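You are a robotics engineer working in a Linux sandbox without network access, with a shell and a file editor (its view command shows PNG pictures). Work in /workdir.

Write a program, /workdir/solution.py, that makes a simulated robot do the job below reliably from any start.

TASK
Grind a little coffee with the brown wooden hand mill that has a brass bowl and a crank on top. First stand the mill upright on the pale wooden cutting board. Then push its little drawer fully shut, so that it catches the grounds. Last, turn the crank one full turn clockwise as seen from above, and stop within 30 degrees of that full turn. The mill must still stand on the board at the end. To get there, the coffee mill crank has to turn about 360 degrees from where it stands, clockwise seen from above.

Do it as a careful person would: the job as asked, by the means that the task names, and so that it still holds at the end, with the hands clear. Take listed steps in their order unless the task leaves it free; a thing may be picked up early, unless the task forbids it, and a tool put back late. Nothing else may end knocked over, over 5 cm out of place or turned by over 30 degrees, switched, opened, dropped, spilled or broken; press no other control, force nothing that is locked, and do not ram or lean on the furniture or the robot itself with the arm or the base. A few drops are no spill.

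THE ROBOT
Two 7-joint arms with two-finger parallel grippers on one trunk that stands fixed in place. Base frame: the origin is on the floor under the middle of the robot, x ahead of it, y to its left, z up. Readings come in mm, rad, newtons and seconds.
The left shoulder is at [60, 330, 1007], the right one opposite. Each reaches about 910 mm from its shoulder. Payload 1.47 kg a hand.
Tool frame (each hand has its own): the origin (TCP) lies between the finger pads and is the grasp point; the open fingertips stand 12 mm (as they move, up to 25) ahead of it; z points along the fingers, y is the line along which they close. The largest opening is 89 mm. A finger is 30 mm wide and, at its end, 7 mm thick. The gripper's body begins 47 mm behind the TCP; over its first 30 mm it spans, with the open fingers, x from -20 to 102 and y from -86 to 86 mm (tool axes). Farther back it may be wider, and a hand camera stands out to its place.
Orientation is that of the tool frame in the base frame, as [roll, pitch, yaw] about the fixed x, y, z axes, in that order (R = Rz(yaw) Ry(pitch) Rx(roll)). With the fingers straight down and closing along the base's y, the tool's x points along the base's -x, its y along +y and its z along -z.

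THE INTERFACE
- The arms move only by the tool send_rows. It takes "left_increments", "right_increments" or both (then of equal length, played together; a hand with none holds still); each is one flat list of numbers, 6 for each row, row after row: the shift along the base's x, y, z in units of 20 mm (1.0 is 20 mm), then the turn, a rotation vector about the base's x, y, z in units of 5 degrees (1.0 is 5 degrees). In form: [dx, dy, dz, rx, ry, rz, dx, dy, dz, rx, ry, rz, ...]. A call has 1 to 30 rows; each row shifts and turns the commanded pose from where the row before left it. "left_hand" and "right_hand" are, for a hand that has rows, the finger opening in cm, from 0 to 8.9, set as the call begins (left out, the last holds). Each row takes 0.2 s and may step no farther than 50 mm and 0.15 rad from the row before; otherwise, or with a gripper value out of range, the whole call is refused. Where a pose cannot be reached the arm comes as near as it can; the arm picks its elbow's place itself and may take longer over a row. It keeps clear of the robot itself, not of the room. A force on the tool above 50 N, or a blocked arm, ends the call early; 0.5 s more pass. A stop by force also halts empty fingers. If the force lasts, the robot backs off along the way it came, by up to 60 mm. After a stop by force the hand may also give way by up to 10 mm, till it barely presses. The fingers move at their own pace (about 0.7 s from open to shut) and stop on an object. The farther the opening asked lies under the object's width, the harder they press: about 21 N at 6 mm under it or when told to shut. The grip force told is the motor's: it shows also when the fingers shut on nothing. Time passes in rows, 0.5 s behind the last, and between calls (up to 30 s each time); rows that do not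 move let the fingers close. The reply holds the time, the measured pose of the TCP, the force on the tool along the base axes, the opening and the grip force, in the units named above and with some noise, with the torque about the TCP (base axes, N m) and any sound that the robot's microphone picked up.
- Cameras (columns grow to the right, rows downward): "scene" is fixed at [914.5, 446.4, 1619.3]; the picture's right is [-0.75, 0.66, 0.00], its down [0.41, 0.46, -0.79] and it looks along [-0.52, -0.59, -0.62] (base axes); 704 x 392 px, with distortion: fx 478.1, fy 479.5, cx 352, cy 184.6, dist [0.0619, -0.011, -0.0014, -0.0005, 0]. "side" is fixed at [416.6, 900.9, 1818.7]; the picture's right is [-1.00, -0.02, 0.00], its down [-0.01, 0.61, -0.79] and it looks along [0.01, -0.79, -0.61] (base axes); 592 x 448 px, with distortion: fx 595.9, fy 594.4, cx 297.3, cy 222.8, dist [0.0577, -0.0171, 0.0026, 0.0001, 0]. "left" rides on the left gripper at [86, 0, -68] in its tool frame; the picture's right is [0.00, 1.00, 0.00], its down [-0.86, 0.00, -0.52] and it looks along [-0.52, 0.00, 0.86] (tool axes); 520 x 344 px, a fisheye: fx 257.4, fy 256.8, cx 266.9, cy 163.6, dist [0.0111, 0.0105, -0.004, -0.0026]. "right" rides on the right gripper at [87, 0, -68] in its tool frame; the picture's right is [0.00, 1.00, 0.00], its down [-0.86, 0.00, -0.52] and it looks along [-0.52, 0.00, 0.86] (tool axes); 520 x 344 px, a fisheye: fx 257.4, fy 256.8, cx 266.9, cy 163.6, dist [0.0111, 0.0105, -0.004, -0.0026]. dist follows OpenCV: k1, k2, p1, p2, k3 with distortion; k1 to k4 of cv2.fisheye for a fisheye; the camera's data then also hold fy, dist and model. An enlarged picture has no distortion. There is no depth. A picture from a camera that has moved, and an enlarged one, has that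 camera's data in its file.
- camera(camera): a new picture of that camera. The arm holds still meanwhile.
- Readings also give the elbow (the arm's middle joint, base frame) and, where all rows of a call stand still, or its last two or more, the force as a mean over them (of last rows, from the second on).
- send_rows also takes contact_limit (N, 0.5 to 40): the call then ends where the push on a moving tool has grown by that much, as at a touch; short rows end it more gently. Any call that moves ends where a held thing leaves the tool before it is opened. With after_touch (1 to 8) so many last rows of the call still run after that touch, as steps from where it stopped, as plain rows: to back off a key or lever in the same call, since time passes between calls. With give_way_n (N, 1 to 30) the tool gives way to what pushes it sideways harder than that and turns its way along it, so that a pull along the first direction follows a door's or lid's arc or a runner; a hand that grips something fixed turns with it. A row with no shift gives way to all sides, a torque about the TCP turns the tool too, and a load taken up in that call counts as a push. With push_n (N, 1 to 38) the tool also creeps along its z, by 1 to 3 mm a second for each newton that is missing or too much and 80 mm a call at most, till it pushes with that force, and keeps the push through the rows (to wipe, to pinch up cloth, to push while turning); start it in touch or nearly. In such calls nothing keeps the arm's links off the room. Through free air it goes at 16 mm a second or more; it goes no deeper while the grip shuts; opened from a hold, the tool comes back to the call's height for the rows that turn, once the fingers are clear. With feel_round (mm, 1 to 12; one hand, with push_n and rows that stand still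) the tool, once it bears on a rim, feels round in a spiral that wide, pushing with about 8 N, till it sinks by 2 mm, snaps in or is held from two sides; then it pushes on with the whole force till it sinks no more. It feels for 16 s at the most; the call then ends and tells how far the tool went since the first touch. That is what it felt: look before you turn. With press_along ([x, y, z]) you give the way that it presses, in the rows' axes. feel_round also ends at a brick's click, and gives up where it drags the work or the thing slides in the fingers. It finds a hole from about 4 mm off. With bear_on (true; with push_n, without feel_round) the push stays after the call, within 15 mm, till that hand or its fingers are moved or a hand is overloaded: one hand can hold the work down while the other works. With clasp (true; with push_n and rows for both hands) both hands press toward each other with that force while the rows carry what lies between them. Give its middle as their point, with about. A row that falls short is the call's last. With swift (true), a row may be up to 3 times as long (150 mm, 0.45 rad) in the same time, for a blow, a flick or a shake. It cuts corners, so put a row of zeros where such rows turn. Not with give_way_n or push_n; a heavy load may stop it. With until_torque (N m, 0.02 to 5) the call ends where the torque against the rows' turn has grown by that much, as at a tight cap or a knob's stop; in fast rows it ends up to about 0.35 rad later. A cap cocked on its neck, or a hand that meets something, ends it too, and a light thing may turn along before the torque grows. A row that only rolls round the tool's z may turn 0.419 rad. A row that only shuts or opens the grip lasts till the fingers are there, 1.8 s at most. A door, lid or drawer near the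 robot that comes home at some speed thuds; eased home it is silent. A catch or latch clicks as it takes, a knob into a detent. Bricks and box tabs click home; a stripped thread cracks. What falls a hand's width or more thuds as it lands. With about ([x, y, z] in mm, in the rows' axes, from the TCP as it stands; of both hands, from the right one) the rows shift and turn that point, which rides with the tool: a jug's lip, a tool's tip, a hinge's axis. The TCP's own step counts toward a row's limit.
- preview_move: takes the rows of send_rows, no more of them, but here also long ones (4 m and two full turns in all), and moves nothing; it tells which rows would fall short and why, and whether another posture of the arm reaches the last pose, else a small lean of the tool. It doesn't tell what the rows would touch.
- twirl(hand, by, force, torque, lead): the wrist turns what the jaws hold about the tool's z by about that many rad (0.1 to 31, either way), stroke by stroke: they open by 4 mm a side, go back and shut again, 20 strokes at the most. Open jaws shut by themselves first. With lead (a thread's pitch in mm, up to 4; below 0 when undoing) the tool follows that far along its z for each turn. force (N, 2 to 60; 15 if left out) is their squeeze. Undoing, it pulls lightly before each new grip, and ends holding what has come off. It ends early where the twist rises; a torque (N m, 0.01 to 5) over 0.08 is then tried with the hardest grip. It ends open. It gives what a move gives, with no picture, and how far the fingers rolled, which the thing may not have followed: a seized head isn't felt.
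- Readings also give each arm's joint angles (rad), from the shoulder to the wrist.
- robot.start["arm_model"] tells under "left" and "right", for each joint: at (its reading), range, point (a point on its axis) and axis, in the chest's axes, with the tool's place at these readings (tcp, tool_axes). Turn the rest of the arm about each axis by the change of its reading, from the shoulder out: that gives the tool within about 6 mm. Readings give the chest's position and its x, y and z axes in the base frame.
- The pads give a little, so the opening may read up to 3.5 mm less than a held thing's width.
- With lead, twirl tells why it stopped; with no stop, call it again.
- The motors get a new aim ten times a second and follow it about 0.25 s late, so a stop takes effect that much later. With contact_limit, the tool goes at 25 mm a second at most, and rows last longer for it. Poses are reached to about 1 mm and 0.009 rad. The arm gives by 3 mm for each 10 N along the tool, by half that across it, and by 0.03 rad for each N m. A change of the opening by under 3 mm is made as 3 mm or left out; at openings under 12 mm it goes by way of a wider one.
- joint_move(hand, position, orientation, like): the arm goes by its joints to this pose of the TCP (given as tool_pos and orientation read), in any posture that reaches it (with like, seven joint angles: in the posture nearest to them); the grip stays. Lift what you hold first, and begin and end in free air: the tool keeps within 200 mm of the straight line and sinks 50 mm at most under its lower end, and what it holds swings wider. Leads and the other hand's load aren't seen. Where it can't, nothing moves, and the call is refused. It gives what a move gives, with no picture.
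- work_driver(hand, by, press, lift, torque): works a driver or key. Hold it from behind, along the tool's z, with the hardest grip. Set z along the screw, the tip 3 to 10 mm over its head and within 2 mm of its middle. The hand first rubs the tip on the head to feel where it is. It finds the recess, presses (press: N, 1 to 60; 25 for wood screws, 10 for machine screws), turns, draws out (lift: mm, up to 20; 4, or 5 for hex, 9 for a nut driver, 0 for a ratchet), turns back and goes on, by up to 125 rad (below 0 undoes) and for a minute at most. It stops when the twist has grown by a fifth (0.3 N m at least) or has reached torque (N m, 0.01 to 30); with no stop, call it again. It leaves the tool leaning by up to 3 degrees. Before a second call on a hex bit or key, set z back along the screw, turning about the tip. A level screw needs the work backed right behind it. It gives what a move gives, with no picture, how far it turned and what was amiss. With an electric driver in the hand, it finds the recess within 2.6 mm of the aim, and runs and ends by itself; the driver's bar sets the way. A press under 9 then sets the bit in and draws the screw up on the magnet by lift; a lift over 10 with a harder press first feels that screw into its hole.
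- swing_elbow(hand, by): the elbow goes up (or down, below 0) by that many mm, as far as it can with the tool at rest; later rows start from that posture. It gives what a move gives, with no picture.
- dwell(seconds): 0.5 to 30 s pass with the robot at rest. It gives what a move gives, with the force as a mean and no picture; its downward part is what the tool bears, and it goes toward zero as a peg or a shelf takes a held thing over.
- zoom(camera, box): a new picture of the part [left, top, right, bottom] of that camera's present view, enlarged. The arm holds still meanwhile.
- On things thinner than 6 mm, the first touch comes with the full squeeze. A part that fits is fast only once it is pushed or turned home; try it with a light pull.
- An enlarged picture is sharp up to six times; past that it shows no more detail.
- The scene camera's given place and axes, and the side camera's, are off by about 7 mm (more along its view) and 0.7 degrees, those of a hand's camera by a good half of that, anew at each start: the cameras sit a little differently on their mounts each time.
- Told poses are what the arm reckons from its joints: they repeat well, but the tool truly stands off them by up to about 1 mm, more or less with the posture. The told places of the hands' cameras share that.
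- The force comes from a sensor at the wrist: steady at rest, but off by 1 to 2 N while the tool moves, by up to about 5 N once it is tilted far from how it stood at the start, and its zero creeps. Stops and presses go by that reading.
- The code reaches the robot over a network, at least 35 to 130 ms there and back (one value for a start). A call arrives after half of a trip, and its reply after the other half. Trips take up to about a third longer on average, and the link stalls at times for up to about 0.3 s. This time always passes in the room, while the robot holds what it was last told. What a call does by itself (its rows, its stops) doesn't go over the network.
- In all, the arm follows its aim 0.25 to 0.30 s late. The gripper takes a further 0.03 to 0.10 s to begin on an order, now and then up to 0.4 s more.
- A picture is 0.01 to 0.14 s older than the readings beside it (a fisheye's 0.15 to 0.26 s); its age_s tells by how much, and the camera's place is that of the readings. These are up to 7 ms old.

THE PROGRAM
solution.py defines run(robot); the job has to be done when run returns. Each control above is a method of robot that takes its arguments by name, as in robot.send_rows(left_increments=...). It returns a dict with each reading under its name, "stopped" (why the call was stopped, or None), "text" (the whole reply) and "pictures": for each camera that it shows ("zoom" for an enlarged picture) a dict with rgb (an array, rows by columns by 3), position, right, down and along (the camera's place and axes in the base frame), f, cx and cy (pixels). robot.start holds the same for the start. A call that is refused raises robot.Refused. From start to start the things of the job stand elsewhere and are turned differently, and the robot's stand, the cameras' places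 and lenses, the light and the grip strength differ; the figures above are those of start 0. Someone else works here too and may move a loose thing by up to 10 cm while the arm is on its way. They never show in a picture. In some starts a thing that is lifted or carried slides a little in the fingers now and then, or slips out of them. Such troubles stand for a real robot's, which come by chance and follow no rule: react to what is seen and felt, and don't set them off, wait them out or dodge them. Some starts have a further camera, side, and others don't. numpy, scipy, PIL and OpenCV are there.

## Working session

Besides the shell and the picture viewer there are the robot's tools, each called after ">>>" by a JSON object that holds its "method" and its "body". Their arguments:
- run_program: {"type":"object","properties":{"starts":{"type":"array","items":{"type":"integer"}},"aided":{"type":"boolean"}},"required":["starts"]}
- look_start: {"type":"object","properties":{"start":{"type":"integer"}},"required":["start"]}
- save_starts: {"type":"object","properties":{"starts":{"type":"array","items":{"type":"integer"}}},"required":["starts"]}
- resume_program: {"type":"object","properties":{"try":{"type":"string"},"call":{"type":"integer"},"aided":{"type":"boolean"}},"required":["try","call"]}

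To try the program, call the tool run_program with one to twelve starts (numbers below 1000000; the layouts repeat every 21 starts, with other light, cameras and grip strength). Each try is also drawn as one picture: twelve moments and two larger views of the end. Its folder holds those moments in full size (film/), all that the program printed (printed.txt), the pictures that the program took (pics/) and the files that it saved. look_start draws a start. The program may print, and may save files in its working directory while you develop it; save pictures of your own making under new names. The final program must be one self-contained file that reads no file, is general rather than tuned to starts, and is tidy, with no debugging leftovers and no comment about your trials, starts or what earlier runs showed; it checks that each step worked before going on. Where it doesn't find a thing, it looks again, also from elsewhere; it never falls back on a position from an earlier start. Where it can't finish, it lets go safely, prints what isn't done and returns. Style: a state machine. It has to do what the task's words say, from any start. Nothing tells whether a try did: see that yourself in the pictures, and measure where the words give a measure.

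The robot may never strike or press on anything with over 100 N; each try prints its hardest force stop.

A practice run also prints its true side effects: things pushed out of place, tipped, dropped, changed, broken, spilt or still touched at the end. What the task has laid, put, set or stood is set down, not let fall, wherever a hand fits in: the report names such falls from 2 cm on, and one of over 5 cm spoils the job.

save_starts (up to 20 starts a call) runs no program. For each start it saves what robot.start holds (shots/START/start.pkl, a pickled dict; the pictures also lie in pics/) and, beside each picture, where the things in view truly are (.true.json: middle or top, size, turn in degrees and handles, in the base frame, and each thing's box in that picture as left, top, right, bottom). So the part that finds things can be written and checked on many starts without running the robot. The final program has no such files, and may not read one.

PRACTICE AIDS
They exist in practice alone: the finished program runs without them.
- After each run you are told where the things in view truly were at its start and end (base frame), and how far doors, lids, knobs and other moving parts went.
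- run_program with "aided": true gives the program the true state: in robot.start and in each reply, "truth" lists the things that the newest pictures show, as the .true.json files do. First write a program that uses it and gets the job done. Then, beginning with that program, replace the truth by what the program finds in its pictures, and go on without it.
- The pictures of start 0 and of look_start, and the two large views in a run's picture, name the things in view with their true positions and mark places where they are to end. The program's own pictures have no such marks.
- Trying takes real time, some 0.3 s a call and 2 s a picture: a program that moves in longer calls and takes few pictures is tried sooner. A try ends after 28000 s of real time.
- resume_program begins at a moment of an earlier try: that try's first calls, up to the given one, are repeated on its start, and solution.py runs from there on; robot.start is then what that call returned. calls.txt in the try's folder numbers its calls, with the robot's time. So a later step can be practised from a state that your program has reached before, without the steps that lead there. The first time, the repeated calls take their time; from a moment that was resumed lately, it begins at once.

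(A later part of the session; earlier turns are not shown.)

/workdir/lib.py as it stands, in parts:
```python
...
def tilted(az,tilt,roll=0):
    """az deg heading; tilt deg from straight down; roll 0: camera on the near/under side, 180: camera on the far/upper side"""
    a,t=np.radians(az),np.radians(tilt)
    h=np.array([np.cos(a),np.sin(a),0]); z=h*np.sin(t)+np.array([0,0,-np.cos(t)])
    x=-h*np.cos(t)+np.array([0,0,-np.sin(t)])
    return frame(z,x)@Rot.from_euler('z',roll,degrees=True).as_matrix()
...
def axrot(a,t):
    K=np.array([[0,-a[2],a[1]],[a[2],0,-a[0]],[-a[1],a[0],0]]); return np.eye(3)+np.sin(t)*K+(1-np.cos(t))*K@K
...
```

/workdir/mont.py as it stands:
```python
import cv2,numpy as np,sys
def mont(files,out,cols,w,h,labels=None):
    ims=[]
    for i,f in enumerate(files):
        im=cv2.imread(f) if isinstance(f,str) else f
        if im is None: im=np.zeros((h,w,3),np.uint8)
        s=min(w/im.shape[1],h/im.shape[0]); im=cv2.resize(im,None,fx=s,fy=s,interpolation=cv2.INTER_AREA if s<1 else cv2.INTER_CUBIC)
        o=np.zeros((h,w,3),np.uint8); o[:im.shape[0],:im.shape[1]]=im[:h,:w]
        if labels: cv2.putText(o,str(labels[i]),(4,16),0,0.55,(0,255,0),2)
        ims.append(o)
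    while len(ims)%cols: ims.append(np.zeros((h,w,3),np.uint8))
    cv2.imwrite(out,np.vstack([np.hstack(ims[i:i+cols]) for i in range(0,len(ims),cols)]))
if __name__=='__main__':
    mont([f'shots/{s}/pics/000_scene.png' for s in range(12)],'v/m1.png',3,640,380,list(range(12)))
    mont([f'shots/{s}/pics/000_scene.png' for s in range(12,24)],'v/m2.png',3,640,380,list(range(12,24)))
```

>>> {"method": "run_program", "body": {"starts": [0,1,2,3,4,5,6,7,8,9,10], "aided": true}}

```text
start 0: the program ran to its end; ended at 9 s after 8 calls; force stops 0; side effects: none; picture: runs/007_start0/film.png
truly, at the start (base frame, mm): hand coffee mill middle [615.0, 68.0, 1009.0], turned -165.0 degrees; fruit board middle [684.0, -175.0, 939.0], turned -13.0 degrees; coffee mill drawer middle [600.0, 126.0, 964.0], slid to 50.0 (shut 0.0, open 70.0); coffee mill crank middle [552.0, 51.0, 1119.0], turned to 0.0 degrees (shut 0.0, open 360.0)
truly, at the end (base frame, mm): hand coffee mill middle [615.0, 68.0, 1009.0], turned -165.0 degrees; fruit board middle [684.0, -175.0, 939.0], turned -13.0 degrees; coffee mill drawer middle [600.0, 126.0, 964.0], slid to 50.0 (shut 0.0, open 70.0); coffee mill crank middle [552.0, 51.0, 1119.0], turned to 0.0 degrees (shut 0.0, open 360.0)
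truly, parts that move: coffee mill drawer slides from 0 (shut) to 70 (open) mm: 50 at the start, 50 to 50 on the way, 50 at the end; coffee mill crank turns from 0 (shut) to 360 (open) degrees: 0 at the start, 0 to 0 on the way, 0 at the end
ik [ 0.28 -0.36  0.09  1.76 -0.23  1.09  0.41]
right jmove err [-0.2 -0.6  0.4] t 4.2 q [0.25, -0.361, 0.112, 1.759, -0.22, 1.091, 0.401]
ik [ 0.28 -0.36  0.09  1.76 -0.23  1.09  0.41]
left jmove err [0.  0.5 0.8] t 8.3 q [0.26, -0.36, 0.105, 1.754, -0.223, 1.094, 0.407]

start 1: the program ran to its end; ended at 9 s after 8 calls; force stops 0; side effects: none; picture: runs/007_start1/film.png
truly, at the start (base frame, mm): hand coffee mill middle [662.0, 12.0, 1009.0], turned 2.0 degrees; fruit board middle [682.0, -184.0, 939.0], turned 149.0 degrees; coffee mill drawer middle [664.0, -48.0, 964.0], slid to 50.0 (shut 0.0, open 70.0); coffee mill crank middle [727.0, 14.0, 1119.0], turned to -0.0 degrees (shut 0.0, open 360.0)
truly, at the end (base frame, mm): hand coffee mill middle [662.0, 12.0, 1009.0], turned 2.0 degrees; fruit board middle [682.0, -184.0, 939.0], turned 149.0 degrees; coffee mill drawer middle [664.0, -48.0, 964.0], slid to 50.0 (shut 0.0, open 70.0); coffee mill crank middle [727.0, 14.0, 1119.0], turned to -0.0 degrees (shut 0.0, open 360.0)
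truly, parts that move: coffee mill drawer slides from 0 (shut) to 70 (open) mm: 50 at the start, 50 to 50 on the way, 50 at the end; coffee mill crank turns from 0 (shut) to 360 (open) degrees: -0 at the start, -0 to -0 on the way, -0 at the end
ik [ 0.28 -0.36  0.09  1.76 -0.23  1.09  0.41]
right jmove err [-0.1 -0.1  0.3] t 4.0 q [0.3, -0.358, 0.079, 1.756, -0.246, 1.098, 0.424]
ik [ 0.28 -0.36  0.09  1.76 -0.23  1.09  0.41]
left jmove err [0.  0.  0.1] t 8.2 q [0.241, -0.36, 0.119, 1.756, -0.215, 1.093, 0.401]

start 2: the program ran to its end; ended at 9 s after 8 calls; force stops 0; side effects: none; picture: runs/007_start2/film.png
truly, at the start (base frame, mm): hand coffee mill middle [659.0, 4.0, 1009.0], turned -122.0 degrees; fruit board middle [731.0, -205.0, 939.0], turned 4.0 degrees; coffee mill drawer middle [608.0, 36.0, 964.0], slid to 50.0 (shut 0.0, open 70.0); coffee mill crank middle [624.0, -51.0, 1119.0], turned to -0.0 degrees (shut 0.0, open 360.0)
truly, at the end (base frame, mm): hand coffee mill middle [659.0, 4.0, 1009.0], turned -122.0 degrees; fruit board middle [731.0, -205.0, 939.0], turned 4.0 degrees; coffee mill drawer middle [608.0, 36.0, 964.0], slid to 50.0 (shut 0.0, open 70.0); coffee mill crank middle [624.0, -51.0, 1119.0], turned to -0.0 degrees (shut 0.0, open 360.0)
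truly, parts that move: coffee mill drawer slides from 0 (shut) to 70 (open) mm: 50 at the start, 50 to 50 on the way, 50 at the end; coffee mill crank turns from 0 (shut) to 360 (open) degrees: -0 at the start, -0 to -0 on the way, -0 at the end
ik [ 0.28 -0.36  0.09  1.76 -0.23  1.09  0.41]
right jmove err [0.1 0.5 0. ] t 4.0 q [0.232, -0.358, 0.127, 1.752, -0.211, 1.098, 0.4]
ik [ 0.28 -0.36  0.09  1.76 -0.23  1.09  0.41]
left jmove err [-0.1  0.6  0.2] t 8.2 q [0.223, -0.365, 0.131, 1.763, -0.208, 1.086, 0.394]

start 3: the program ran to its end; ended at 9 s after 8 calls; force stops 0; side effects: none; picture: runs/007_start3/film.png
truly, at the start (base frame, mm): hand coffee mill middle [708.0, 94.0, 1009.0], turned -93.0 degrees; fruit board middle [639.0, -110.0, 939.0], turned -169.0 degrees; coffee mill drawer middle [648.0, 97.0, 964.0], slid to 50.0 (shut 0.0, open 70.0); coffee mill crank middle [704.0, 29.0, 1119.0], turned to -0.0 degrees (shut 0.0, open 360.0)
truly, at the end (base frame, mm): hand coffee mill middle [708.0, 94.0, 1009.0], turned -93.0 degrees; fruit board middle [639.0, -110.0, 939.0], turned -169.0 degrees; coffee mill drawer middle [648.0, 97.0, 964.0], slid to 50.0 (shut 0.0, open 70.0); coffee mill crank middle [704.0, 29.0, 1119.0], turned to -0.0 degrees (shut 0.0, open 360.0)
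truly, parts that move: coffee mill drawer slides from 0 (shut) to 70 (open) mm: 50 at the start, 50 to 50 on the way, 50 at the end; coffee mill crank turns from 0 (shut) to 360 (open) degrees: -0 at the start, -0 to -0 on the way, -0 at the end
ik [ 0.28 -0.36  0.09  1.76 -0.23  1.09  0.41]
right jmove err [-0.1 -0.2  0.6] t 4.0 q [0.229, -0.36, 0.129, 1.756, -0.213, 1.093, 0.401]
ik [ 0.28 -0.36  0.09  1.76 -0.23  1.09  0.41]
left jmove err [ 0.1 -0.4 -0.5] t 8.0 q [0.234, -0.363, 0.126, 1.763, -0.216, 1.086, 0.405]

start 4: the program ran to its end; ended at 9 s after 8 calls; force stops 0; side effects: none; picture: runs/007_start4/film.png
truly, at the start (base frame, mm): hand coffee mill middle [620.0, 249.0, 1009.0], turned -107.0 degrees; fruit board middle [603.0, -14.0, 939.0], turned 74.0 degrees; coffee mill drawer middle [562.0, 267.0, 964.0], slid to 50.0 (shut 0.0, open 70.0); coffee mill crank middle [601.0, 187.0, 1119.0], turned to -0.0 degrees (shut 0.0, open 360.0)
truly, at the end (base frame, mm): hand coffee mill middle [620.0, 249.0, 1009.0], turned -107.0 degrees; fruit board middle [603.0, -14.0, 939.0], turned 74.0 degrees; coffee mill drawer middle [562.0, 267.0, 964.0], slid to 50.0 (shut 0.0, open 70.0); coffee mill crank middle [601.0, 187.0, 1119.0], turned to -0.0 degrees (shut 0.0, open 360.0); white egg middle [806.0, -192.0, 967.0], turned 0.0 degrees; coffee capsule middle [800.0, 180.0, 948.0], turned 0.0 degrees; egg cup middle [795.0, -110.0, 958.0], turned 0.0 degrees
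truly, parts that move: coffee mill drawer slides from 0 (shut) to 70 (open) mm: 50 at the start, 50 to 50 on the way, 50 at the end; coffee mill crank turns from 0 (shut) to 360 (open) degrees: -0 at the start, -0 to -0 on the way, -0 at the end
ik [ 0.28 -0.36  0.09  1.76 -0.23  1.09  0.41]
right jmove err [0.1 0.  0.1] t 3.9 q [0.255, -0.358, 0.108, 1.756, -0.22, 1.094, 0.403]
ik [ 0.28 -0.36  0.09  1.76 -0.23  1.09  0.41]
left jmove err [ 0.2  0.6 -0.3] t 8.0 q [0.246, -0.363, 0.113, 1.761, -0.213, 1.087, 0.398]

start 5: the program ran to its end; ended at 8 s after 8 calls; force stops 0; side effects: none; picture: runs/007_start5/film.png
truly, at the start (base frame, mm): hand coffee mill middle [662.0, 220.0, 1009.0], turned 27.0 degrees; fruit board middle [702.0, -139.0, 939.0], turned 172.0 degrees; coffee mill drawer middle [689.0, 166.0, 964.0], slid to 50.0 (shut 0.0, open 70.0); coffee mill crank middle [720.0, 249.0, 1119.0], turned to -0.0 degrees (shut 0.0, open 360.0)
truly, at the end (base frame, mm): hand coffee mill middle [662.0, 220.0, 1009.0], turned 27.0 degrees; fruit board middle [702.0, -139.0, 939.0], turned 172.0 degrees; coffee mill drawer middle [689.0, 166.0, 964.0], slid to 50.0 (shut 0.0, open 70.0); coffee mill crank middle [720.0, 249.0, 1119.0], turned to -0.0 degrees (shut 0.0, open 360.0)
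truly, parts that move: coffee mill drawer slides from 0 (shut) to 70 (open) mm: 50 at the start, 50 to 50 on the way, 50 at the end; coffee mill crank turns from 0 (shut) to 360 (open) degrees: -0 at the start, -0 to -0 on the way, -0 at the end
ik [ 0.28 -0.36  0.09  1.76 -0.23  1.09  0.41]
right jmove err [ 0.2 -0.6  0.4] t 4.0 q [0.265, -0.361, 0.098, 1.758, -0.222, 1.091, 0.405]
ik [ 0.28 -0.36  0.09  1.76 -0.23  1.09  0.41]
left jmove err [0.  0.4 0.5] t 8.0 q [0.278, -0.356, 0.091, 1.751, -0.229, 1.1, 0.408]

start 6: the program ran to its end; ended at 9 s after 8 calls; force stops 0; side effects: none; picture: runs/007_start6/film.png
truly, at the start (base frame, mm): hand coffee mill middle [780.0, 215.0, 1009.0], turned -50.0 degrees; fruit board middle [710.0, -33.0, 939.0], turned 18.0 degrees; coffee mill drawer middle [734.0, 177.0, 964.0], slid to 50.0 (shut 0.0, open 70.0); coffee mill crank middle [821.0, 165.0, 1119.0], turned to -0.0 degrees (shut 0.0, open 360.0)
truly, at the end (base frame, mm): hand coffee mill middle [780.0, 215.0, 1009.0], turned -50.0 degrees; fruit board middle [710.0, -33.0, 939.0], turned 18.0 degrees; coffee mill drawer middle [734.0, 177.0, 964.0], slid to 50.0 (shut 0.0, open 70.0); coffee mill crank middle [821.0, 165.0, 1119.0], turned to -0.0 degrees (shut 0.0, open 360.0)
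truly, parts that move: coffee mill drawer slides from 0 (shut) to 70 (open) mm: 50 at the start, 50 to 50 on the way, 50 at the end; coffee mill crank turns from 0 (shut) to 360 (open) degrees: -0 at the start, -0 to -0 on the way, -0 at the end
ik [ 0.28 -0.36  0.09  1.76 -0.23  1.09  0.41]
right jmove err [-0.5  0.3  0.2] t 4.0 q [0.248, -0.363, 0.115, 1.761, -0.222, 1.089, 0.405]
ik [ 0.28 -0.36  0.09  1.76 -0.23  1.09  0.41]
left jmove err [ 0.4  0.  -0.3] t 8.0 q [0.274, -0.358, 0.094, 1.756, -0.23, 1.093, 0.419]

start 7: the program ran to its end; ended at 9 s after 8 calls; force stops 0; side effects: none; picture: runs/007_start7/film.png
truly, at the start (base frame, mm): hand coffee mill middle [613.0, 176.0, 1009.0], turned -87.0 degrees; fruit board middle [576.0, -95.0, 939.0], turned -97.0 degrees; coffee mill drawer middle [553.0, 173.0, 964.0], slid to 50.0 (shut 0.0, open 70.0); coffee mill crank middle [617.0, 111.0, 1119.0], turned to -0.0 degrees (shut 0.0, open 360.0)
truly, at the end (base frame, mm): hand coffee mill middle [613.0, 176.0, 1009.0], turned -87.0 degrees; fruit board middle [576.0, -95.0, 939.0], turned -97.0 degrees; coffee mill drawer middle [553.0, 173.0, 964.0], slid to 50.0 (shut 0.0, open 70.0); coffee mill crank middle [617.0, 111.0, 1119.0], turned to -0.0 degrees (shut 0.0, open 360.0); white egg middle [806.0, -242.0, 967.0], turned 0.0 degrees; egg cup middle [795.0, -160.0, 958.0], turned 0.0 degrees; coffee capsule middle [800.0, 130.0, 948.0], turned 0.0 degrees
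truly, parts that move: coffee mill drawer slides from 0 (shut) to 70 (open) mm: 50 at the start, 50 to 50 on the way, 50 at the end; coffee mill crank turns from 0 (shut) to 360 (open) degrees: -0 at the start, -0 to -0 on the way, -0 at the end
ik [ 0.28 -0.36  0.09  1.76 -0.23  1.09  0.41]
right jmove err [ 0.2 -0.3  0.1] t 4.2 q [0.258, -0.358, 0.105, 1.754, -0.216, 1.096, 0.4]
ik [ 0.28 -0.36  0.09  1.76 -0.23  1.09  0.41]
left jmove err [-0.1 -0.4  0. ] t 8.2 q [0.251, -0.358, 0.112, 1.752, -0.22, 1.098, 0.405]

start 8: the program ran to its end; ended at 8 s after 8 calls; force stops 0; side effects: none; picture: runs/007_start8/film.png
truly, at the start (base frame, mm): hand coffee mill middle [707.0, 188.0, 1009.0], turned -7.0 degrees; fruit board middle [647.0, -141.0, 939.0], turned -82.0 degrees; coffee mill drawer middle [699.0, 128.0, 964.0], slid to 50.0 (shut 0.0, open 70.0); coffee mill crank middle [772.0, 180.0, 1119.0], turned to -0.0 degrees (shut 0.0, open 360.0)
truly, at the end (base frame, mm): hand coffee mill middle [707.0, 188.0, 1009.0], turned -7.0 degrees; fruit board middle [647.0, -141.0, 939.0], turned -82.0 degrees; coffee mill drawer middle [699.0, 128.0, 964.0], slid to 50.0 (shut 0.0, open 70.0); coffee mill crank middle [772.0, 180.0, 1119.0], turned to -0.0 degrees (shut 0.0, open 360.0); egg cup middle [795.0, -210.0, 958.0], turned 0.0 degrees; sweet pepper middle [795.0, -62.0, 962.0], turned -90.0 degrees; white egg middle [806.0, -292.0, 967.0], turned 0.0 degrees
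truly, parts that move: coffee mill drawer slides from 0 (shut) to 70 (open) mm: 50 at the start, 50 to 50 on the way, 50 at the end; coffee mill crank turns from 0 (shut) to 360 (open) degrees: -0 at the start, -0 to -0 on the way, -0 at the end
ik [ 0.28 -0.36  0.09  1.76 -0.23  1.09  0.41]
right jmove err [ 0.4 -0.3  0.2] t 4.0 q [0.262, -0.36, 0.103, 1.758, -0.225, 1.091, 0.408]
ik [ 0.28 -0.36  0.09  1.76 -0.23  1.09  0.41]
left jmove err [ 0.4 -0.5 -0.1] t 7.9 q [0.29, -0.356, 0.084, 1.752, -0.236, 1.098, 0.417]

start 9: the program ran to its end; ended at 8 s after 8 calls; force stops 0; side effects: none; picture: runs/007_start9/film.png
truly, at the start (base frame, mm): hand coffee mill middle [626.0, 29.0, 1009.0], turned -164.0 degrees; fruit board middle [664.0, -227.0, 939.0], turned 172.0 degrees; coffee mill drawer middle [610.0, 87.0, 964.0], slid to 50.0 (shut 0.0, open 70.0); coffee mill crank middle [563.0, 12.0, 1119.0], turned to -0.0 degrees (shut 0.0, open 360.0)
truly, at the end (base frame, mm): hand coffee mill middle [626.0, 29.0, 1009.0], turned -164.0 degrees; fruit board middle [664.0, -227.0, 939.0], turned 172.0 degrees; coffee mill drawer middle [610.0, 87.0, 964.0], slid to 50.0 (shut 0.0, open 70.0); coffee mill crank middle [563.0, 12.0, 1119.0], turned to -0.0 degrees (shut 0.0, open 360.0)
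truly, parts that move: coffee mill drawer slides from 0 (shut) to 70 (open) mm: 50 at the start, 50 to 50 on the way, 50 at the end; coffee mill crank turns from 0 (shut) to 360 (open) degrees: -0 at the start, -0 to -0 on the way, -0 at the end
ik [ 0.28 -0.36  0.09  1.76 -0.23  1.09  0.41]
right jmove err [0.2 0.1 0. ] t 4.0 q [0.283, -0.361, 0.091, 1.761, -0.237, 1.087, 0.417]
ik [ 0.28 -0.36  0.09  1.76 -0.23  1.09  0.41]
left jmove err [-0.1  0.3 -0.1] t 8.1 q [0.297, -0.361, 0.08, 1.763, -0.244, 1.089, 0.421]

start 10: the program ran to its end; ended at 9 s after 8 calls; force stops 0; side effects: none; picture: runs/007_start10/film.png
truly, at the start (base frame, mm): hand coffee mill middle [711.0, 196.0, 1009.0], turned -54.0 degrees; fruit board middle [653.0, -129.0, 939.0], turned 7.0 degrees; coffee mill drawer middle [662.0, 161.0, 964.0], slid to 50.0 (shut 0.0, open 70.0); coffee mill crank middle [749.0, 143.0, 1119.0], turned to -0.0 degrees (shut 0.0, open 360.0)
truly, at the end (base frame, mm): hand coffee mill middle [711.0, 196.0, 1009.0], turned -54.0 degrees; fruit board middle [653.0, -129.0, 939.0], turned 7.0 degrees; coffee mill drawer middle [662.0, 161.0, 964.0], slid to 50.0 (shut 0.0, open 70.0); coffee mill crank middle [749.0, 143.0, 1119.0], turned to -0.0 degrees (shut 0.0, open 360.0)
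truly, parts that move: coffee mill drawer slides from 0 (shut) to 70 (open) mm: 50 at the start, 50 to 50 on the way, 50 at the end; coffee mill crank turns from 0 (shut) to 360 (open) degrees: -0 at the start, -0 to -0 on the way, -0 at the end
ik [ 0.28 -0.36  0.09  1.76 -0.23  1.09  0.41]
right jmove err [0.1 0.1 0.3] t 4.0 q [0.23, -0.361, 0.127, 1.759, -0.211, 1.087, 0.4]
ik [ 0.28 -0.36  0.09  1.76 -0.23  1.09  0.41]
left jmove err [ 0.3  0.5 -0.6] t 8.0 q [0.298, -0.36, 0.077, 1.759, -0.241, 1.094, 0.419]
```

View /workdir/v/a.png

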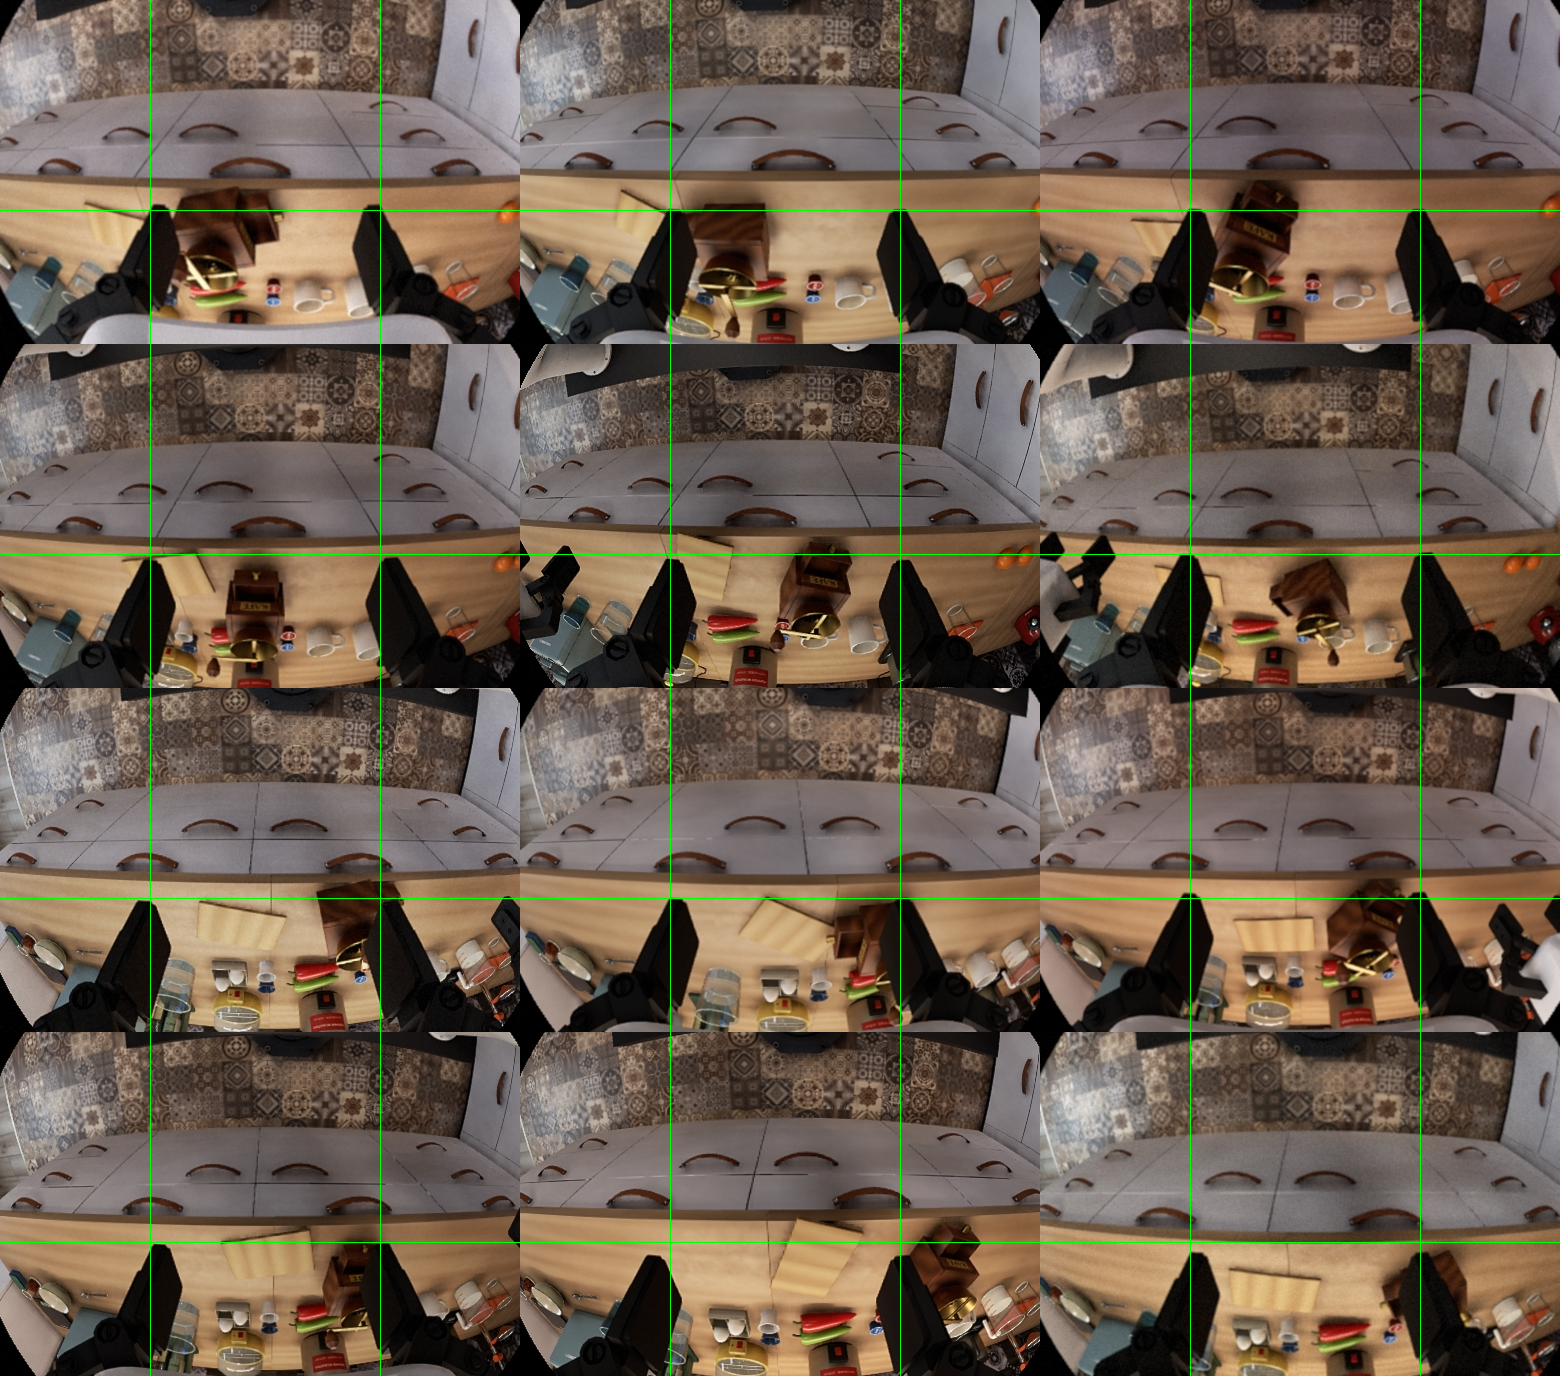

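```bash
cd /workdir; python3 - <<'E'
from lib import *
from mont import *
for s in range(8):
    st=pickle.load(open(f'shots/{s}/start.pkl','rb'))
    for h in('left','right'):
        Rm=Rot.from_euler('xyz',st[h+'_orientation']).as_matrix(); p=st['pictures'][h]
        print(s,h,Rm.T@(p['position']-st[h+'_tool_pos']),(Rm.T@p['along']).round(3).tolist(),(Rm.T@p['right']).round(3).tolist(),p['cx'],p['cy'],end=' | ')
    print()
ims=[]
for s in (0,2,6,7):
    D=pickle.load(open(f'runs/007_start{s}/d.pkl','rb'))
    ims+=[v['pic']['rgb'][...,::-1] for v in D['views']]
print([{k:(x if k!='rgb' else x.shape) for k,x in v['pic'].items() if k in('f','cx','cy','rgb','along')} for v in D['views']])
mont(ims,'v/a.png',4,500,370)
E
```

```text
0 left [ 86.63   1.69 -66.49] [-0.516, -0.0, 0.857] [-0.001, 1.0, -0.0] 266.9 163.6 | 0 right [ 86.3    0.72 -68.1 ] [-0.516, 0.0, 0.857] [-0.001, 1.0, -0.001] 266.9 163.6 | 
1 left [ 86.4    1.49 -66.6 ] [-0.518, -0.0, 0.855] [-0.0, 1.0, 0.0] 266.9 163.6 | 1 right [ 86.46   0.37 -67.97] [-0.518, -0.001, 0.856] [0.0, 1.0, 0.001] 266.9 163.6 | 
2 left [ 87.1    1.69 -66.7 ] [-0.517, -0.003, 0.856] [0.001, 1.0, 0.004] 266.9 163.6 | 2 right [ 86.4    0.79 -67.9 ] [-0.517, -0.002, 0.856] [0.001, 1.0, 0.003] 266.9 163.6 | 
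3 left [ 86.7    1.38 -66.6 ] [-0.518, -0.001, 0.855] [-0.001, 1.0, 0.0] 266.9 163.6 | 3 right [ 86.5    0.69 -67.7 ] [-0.518, -0.001, 0.856] [-0.002, 1.0, 0.0] 266.9 163.6 | 
4 left [ 86.44   1.37 -66.73] [-0.517, -0.0, 0.856] [-0.001, 1.0, -0.0] 266.9 163.6 | 4 right [ 86.5    0.59 -68.3 ] [-0.517, -0.0, 0.856] [-0.001, 1.0, -0.0] 266.9 163.6 | 
5 left [ 86.8    1.12 -66.5 ] [-0.518, 0.001, 0.855] [0.0, 1.0, -0.001] 266.9 163.6 | 5 right [ 86.5    0.49 -67.8 ] [-0.518, 0.0, 0.855] [-0.0, 1.0, -0.0] 266.9 163.6 | 
6 left [ 86.8    1.64 -66.5 ] [-0.519, 0.002, 0.855] [0.0, 1.0, -0.002] 266.9 163.6 | 6 right [ 86.8    0.41 -67.7 ] [-0.519, 0.001, 0.855] [-0.001, 1.0, -0.002] 266.9 163.6 | 
7 left [ 86.6    1.49 -67.  ] [-0.517, -0.0, 0.856] [-0.001, 1.0, -0.0] 266.9 163.6 | 7 right [ 86.5    0.81 -68.  ] [-0.516, -0.0, 0.856] [-0.001, 1.0, -0.0] 266.9 163.6 | 
[{'along': array([ 0.15,  0.  , -0.99]), 'f': 257.4, 'cx': 266.9, 'cy': 163.6, 'rgb': (344, 520, 3)}, {'along': array([ 0.15,  0.  , -0.99]), 'f': 257.4, 'cx': 266.9, 'cy': 163.6, 'rgb': (344, 520, 3)}, {'along': array([ 0.15,  0.  , -0.99]), 'f': 607.3, 'cx': 415.8, 'cy': 200.3, 'rgb': (520, 520, 3)}, {'along': array([ 0.15,  0.  , -0.99]), 'f': 475.5, 'cx': 239.2, 'cy': 286.8, 'rgb': (520, 520, 3)}]
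```

View /workdir/v/a.png

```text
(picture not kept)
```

```bash
cd /workdir
cat > col.py <<'E'
from lib import *
import cv2
from mont import mont
def proj(p,P):
    d=(P-p['position'])@np.array([p['right'],p['down'],p['along']]).T
    if p.get('model')=='fisheye':
        r=np.hypot(d[...,0],d[...,1]); t=np.arctan2(r,d[...,2]); k=p['dist']; td=t*(1+k[0]*t**2+k[1]*t**4+k[2]*t**6+k[3]*t**8); x=d[...,0]*td/r; y=d[...,1]*td/r
    else: x=d[...,0]/d[...,2]; y=d[...,1]/d[...,2]
    return np.stack([p['cx']+p['f']*x,p['cy']+p.get('fy',p['f'])*y],-1)
def samp(p,P):
    uv=proj(p,P).astype(np.float32); return cv2.remap(p['rgb'],uv[...,0],uv[...,1],cv2.INTER_LINEAR).astype(float)
if __name__=='__main__':
  ims=[]
  for s in range(11):
    D=pickle.load(open(f'runs/007_start{s}/d.pkl','rb'))
    for v in D['views'][:2]:
        p=v['pic']; T=v['truth']
        def grid(name,a,b,z):
            t=T[name]; X,Y=np.meshgrid(np.linspace(-a,a,20),np.linspace(-b,b,20)); P=np.stack([X,Y,0*X+z],-1)@axrot([0,0,1],np.radians(t['yaw'])).T+[*t['centre'][:2],935]; return samp(p,P).reshape(-1,3)
        X,Y=np.meshgrid(np.arange(900,480,-2.),np.arange(480,-480,-2.),indexing='ij'); O=samp(p,np.stack([X,Y,0*X+935],-1))
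        ref=np.median(O[(X>630)&(X<760)&(abs(Y)<350)],0)
        def feat(c):
            l=np.log((c+6)/(ref+6)); return np.stack([l[...,1],l[...,0]-l[...,1],l[...,1]-l[...,2]],-1)
        fb=feat(grid('fruit board',55,90,9)); fm=feat(grid('hand coffee mill',55,55,40)); fl=feat(O[X<520]); fc=feat(O[(X>630)&(X<760)&(abs(Y)<350)])
        q=lambda f:' '.join('/'.join('%.2f'%x for x in np.percentile(f[:,i],[15,50,85])) for i in range(3))
        if s<5: print(s,v['h'][0],ref,'B',q(fb),'| M',q(fm),'| F',q(fl),'| C',q(fc))
        F=feat(O)
        if s in(0,2,3,6,9) and v['h']=='right':
            g=lambda a:cv2.cvtColor(np.clip(a,0,255).astype(np.uint8),cv2.COLOR_GRAY2BGR)
            ims+=[O[...,::-1].astype(np.uint8),g(128+F[...,1]*400),g(128+F[...,2]*400),g(128+(F[...,2]-1.3*F[...,1])*400)]
  mont(ims,'v/a.png',4,480,210)
  ims=[]
  for s in (0,3,4,7):
    st=pickle.load(open(f'shots/{s}/start.pkl','rb')); p=st['pictures']['right']
    Rm=Rot.from_euler('xyz',st['right_orientation']).as_matrix()
    im=cv2.resize((255*(p['rgb'][...,::-1]/255.)**.5).astype(np.uint8),None,fx=3,fy=3,interpolation=cv2.INTER_CUBIC)
    for sg in(1,-1):
        P=np.array([[-15,44.5,-25],[-15,44.5,12],[15,44.5,12],[15,51.5,12],[15,51.5,-25],[15,44.5,-25],[15,44.5,12]])*[1,sg,1]
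        uv=(proj(p,P@Rm.T+st['right_tool_pos'])+.5)*3-.5; cv2.polylines(im,[uv.astype(np.int32)],False,(0,255,0),1)
    ims.append(np.hstack([im[560:1030,180:640],im[560:1030,980:1440]]))
  mont(ims,'v/b.png',2,920,470)
E
python3 col.py
```

```text
0 l [202. 164. 115.] B -0.09/0.02/0.10 -0.03/0.00/0.05 0.02/0.07/0.12 | M -2.74/-1.29/-0.78 0.05/0.23/0.35 -0.09/0.08/0.35 | F -1.06/-0.39/0.06 -0.17/-0.05/-0.01 -0.35/-0.25/-0.20 | C -0.51/0.00/0.10 -0.04/0.00/0.08 -0.10/-0.04/0.11
0 r [165. 133.  91.] B -0.04/0.07/0.15 -0.05/-0.02/0.03 -0.01/0.04/0.09 | M -1.89/-1.17/-0.82 0.24/0.38/0.46 0.03/0.16/0.29 | F -1.02/-0.52/-0.07 -0.19/-0.05/0.01 -0.40/-0.26/-0.20 | C -0.96/0.00/0.13 -0.05/-0.00/0.18 -0.10/-0.02/0.16
1 l [185. 148. 102.] B -0.35/0.01/0.10 -0.04/-0.00/0.04 0.04/0.07/0.13 | M -2.04/-1.28/-0.88 0.10/0.25/0.38 -0.05/0.06/0.29 | F -1.03/-0.36/0.04 -0.21/-0.09/-0.04 -0.36/-0.26/-0.22 | C -1.35/0.00/0.12 -0.05/-0.00/0.24 -0.10/-0.04/0.16
1 r [161. 121.  80.] B 0.03/0.16/0.25 -0.08/-0.04/0.01 0.01/0.05/0.08 | M -1.96/-1.13/-0.73 0.09/0.28/0.39 -0.03/0.16/0.36 | F -1.00/-0.46/-0.02 -0.23/-0.09/-0.03 -0.41/-0.26/-0.20 | C -1.32/0.00/0.21 -0.06/-0.00/0.29 -0.08/0.01/0.23
2 l [158. 115.  81.] B -0.58/0.17/0.28 -0.08/-0.04/0.06 0.05/0.09/0.26 | M -2.23/-1.33/-0.83 0.05/0.25/0.44 -0.04/0.11/0.36 | F -1.03/-0.35/0.13 -0.25/-0.11/-0.05 -0.37/-0.25/-0.19 | C -1.36/0.00/0.17 -0.05/-0.00/0.24 -0.06/-0.02/0.18
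2 r [156. 110.  72.] B 0.11/0.24/0.33 -0.11/-0.06/-0.01 0.01/0.05/0.09 | M -1.71/-1.17/-0.78 0.14/0.31/0.38 0.01/0.19/0.30 | F -1.06/-0.45/-0.04 -0.25/-0.11/-0.05 -0.42/-0.25/-0.20 | C -1.02/0.00/0.19 -0.06/-0.00/0.20 -0.06/0.00/0.22
3 l [175. 131.  87.] B -0.05/0.03/0.13 -0.04/-0.01/0.03 0.05/0.08/0.12 | M -2.28/-1.34/-0.89 0.08/0.24/0.35 -0.13/0.10/0.31 | F -1.01/-0.40/0.05 -0.24/-0.11/-0.05 -0.38/-0.27/-0.22 | C -1.11/0.00/0.15 -0.06/-0.01/0.22 -0.09/-0.05/0.10
3 r [160. 119.  77.] B -0.02/0.06/0.14 -0.05/-0.01/0.03 0.05/0.07/0.11 | M -1.88/-1.22/-0.88 0.21/0.37/0.51 0.03/0.23/0.34 | F -1.04/-0.54/0.01 -0.24/-0.10/-0.04 -0.44/-0.28/-0.21 | C -1.19/0.00/0.16 -0.07/0.01/0.36 -0.11/-0.03/0.23
4 l [186. 149. 107.] B -0.07/0.03/0.10 -0.03/0.01/0.05 0.10/0.12/0.17 | M -2.96/-1.52/-0.91 0.01/0.15/0.35 -0.16/0.16/0.51 | F -1.05/-0.26/-0.04 -0.08/0.00/0.06 -0.22/-0.09/0.01 | C -0.66/0.00/0.06 -0.02/-0.00/0.06 -0.03/-0.01/0.12
4 r [175. 135.  93.] B -0.07/0.03/0.10 -0.03/0.00/0.05 0.10/0.13/0.18 | M -1.62/-1.34/-1.14 0.41/0.45/0.51 0.18/0.36/0.41 | F -0.96/-0.33/-0.08 -0.07/0.02/0.08 -0.22/-0.03/0.04 | C -0.29/0.00/0.08 -0.03/-0.00/0.08 -0.05/-0.01/0.11
```

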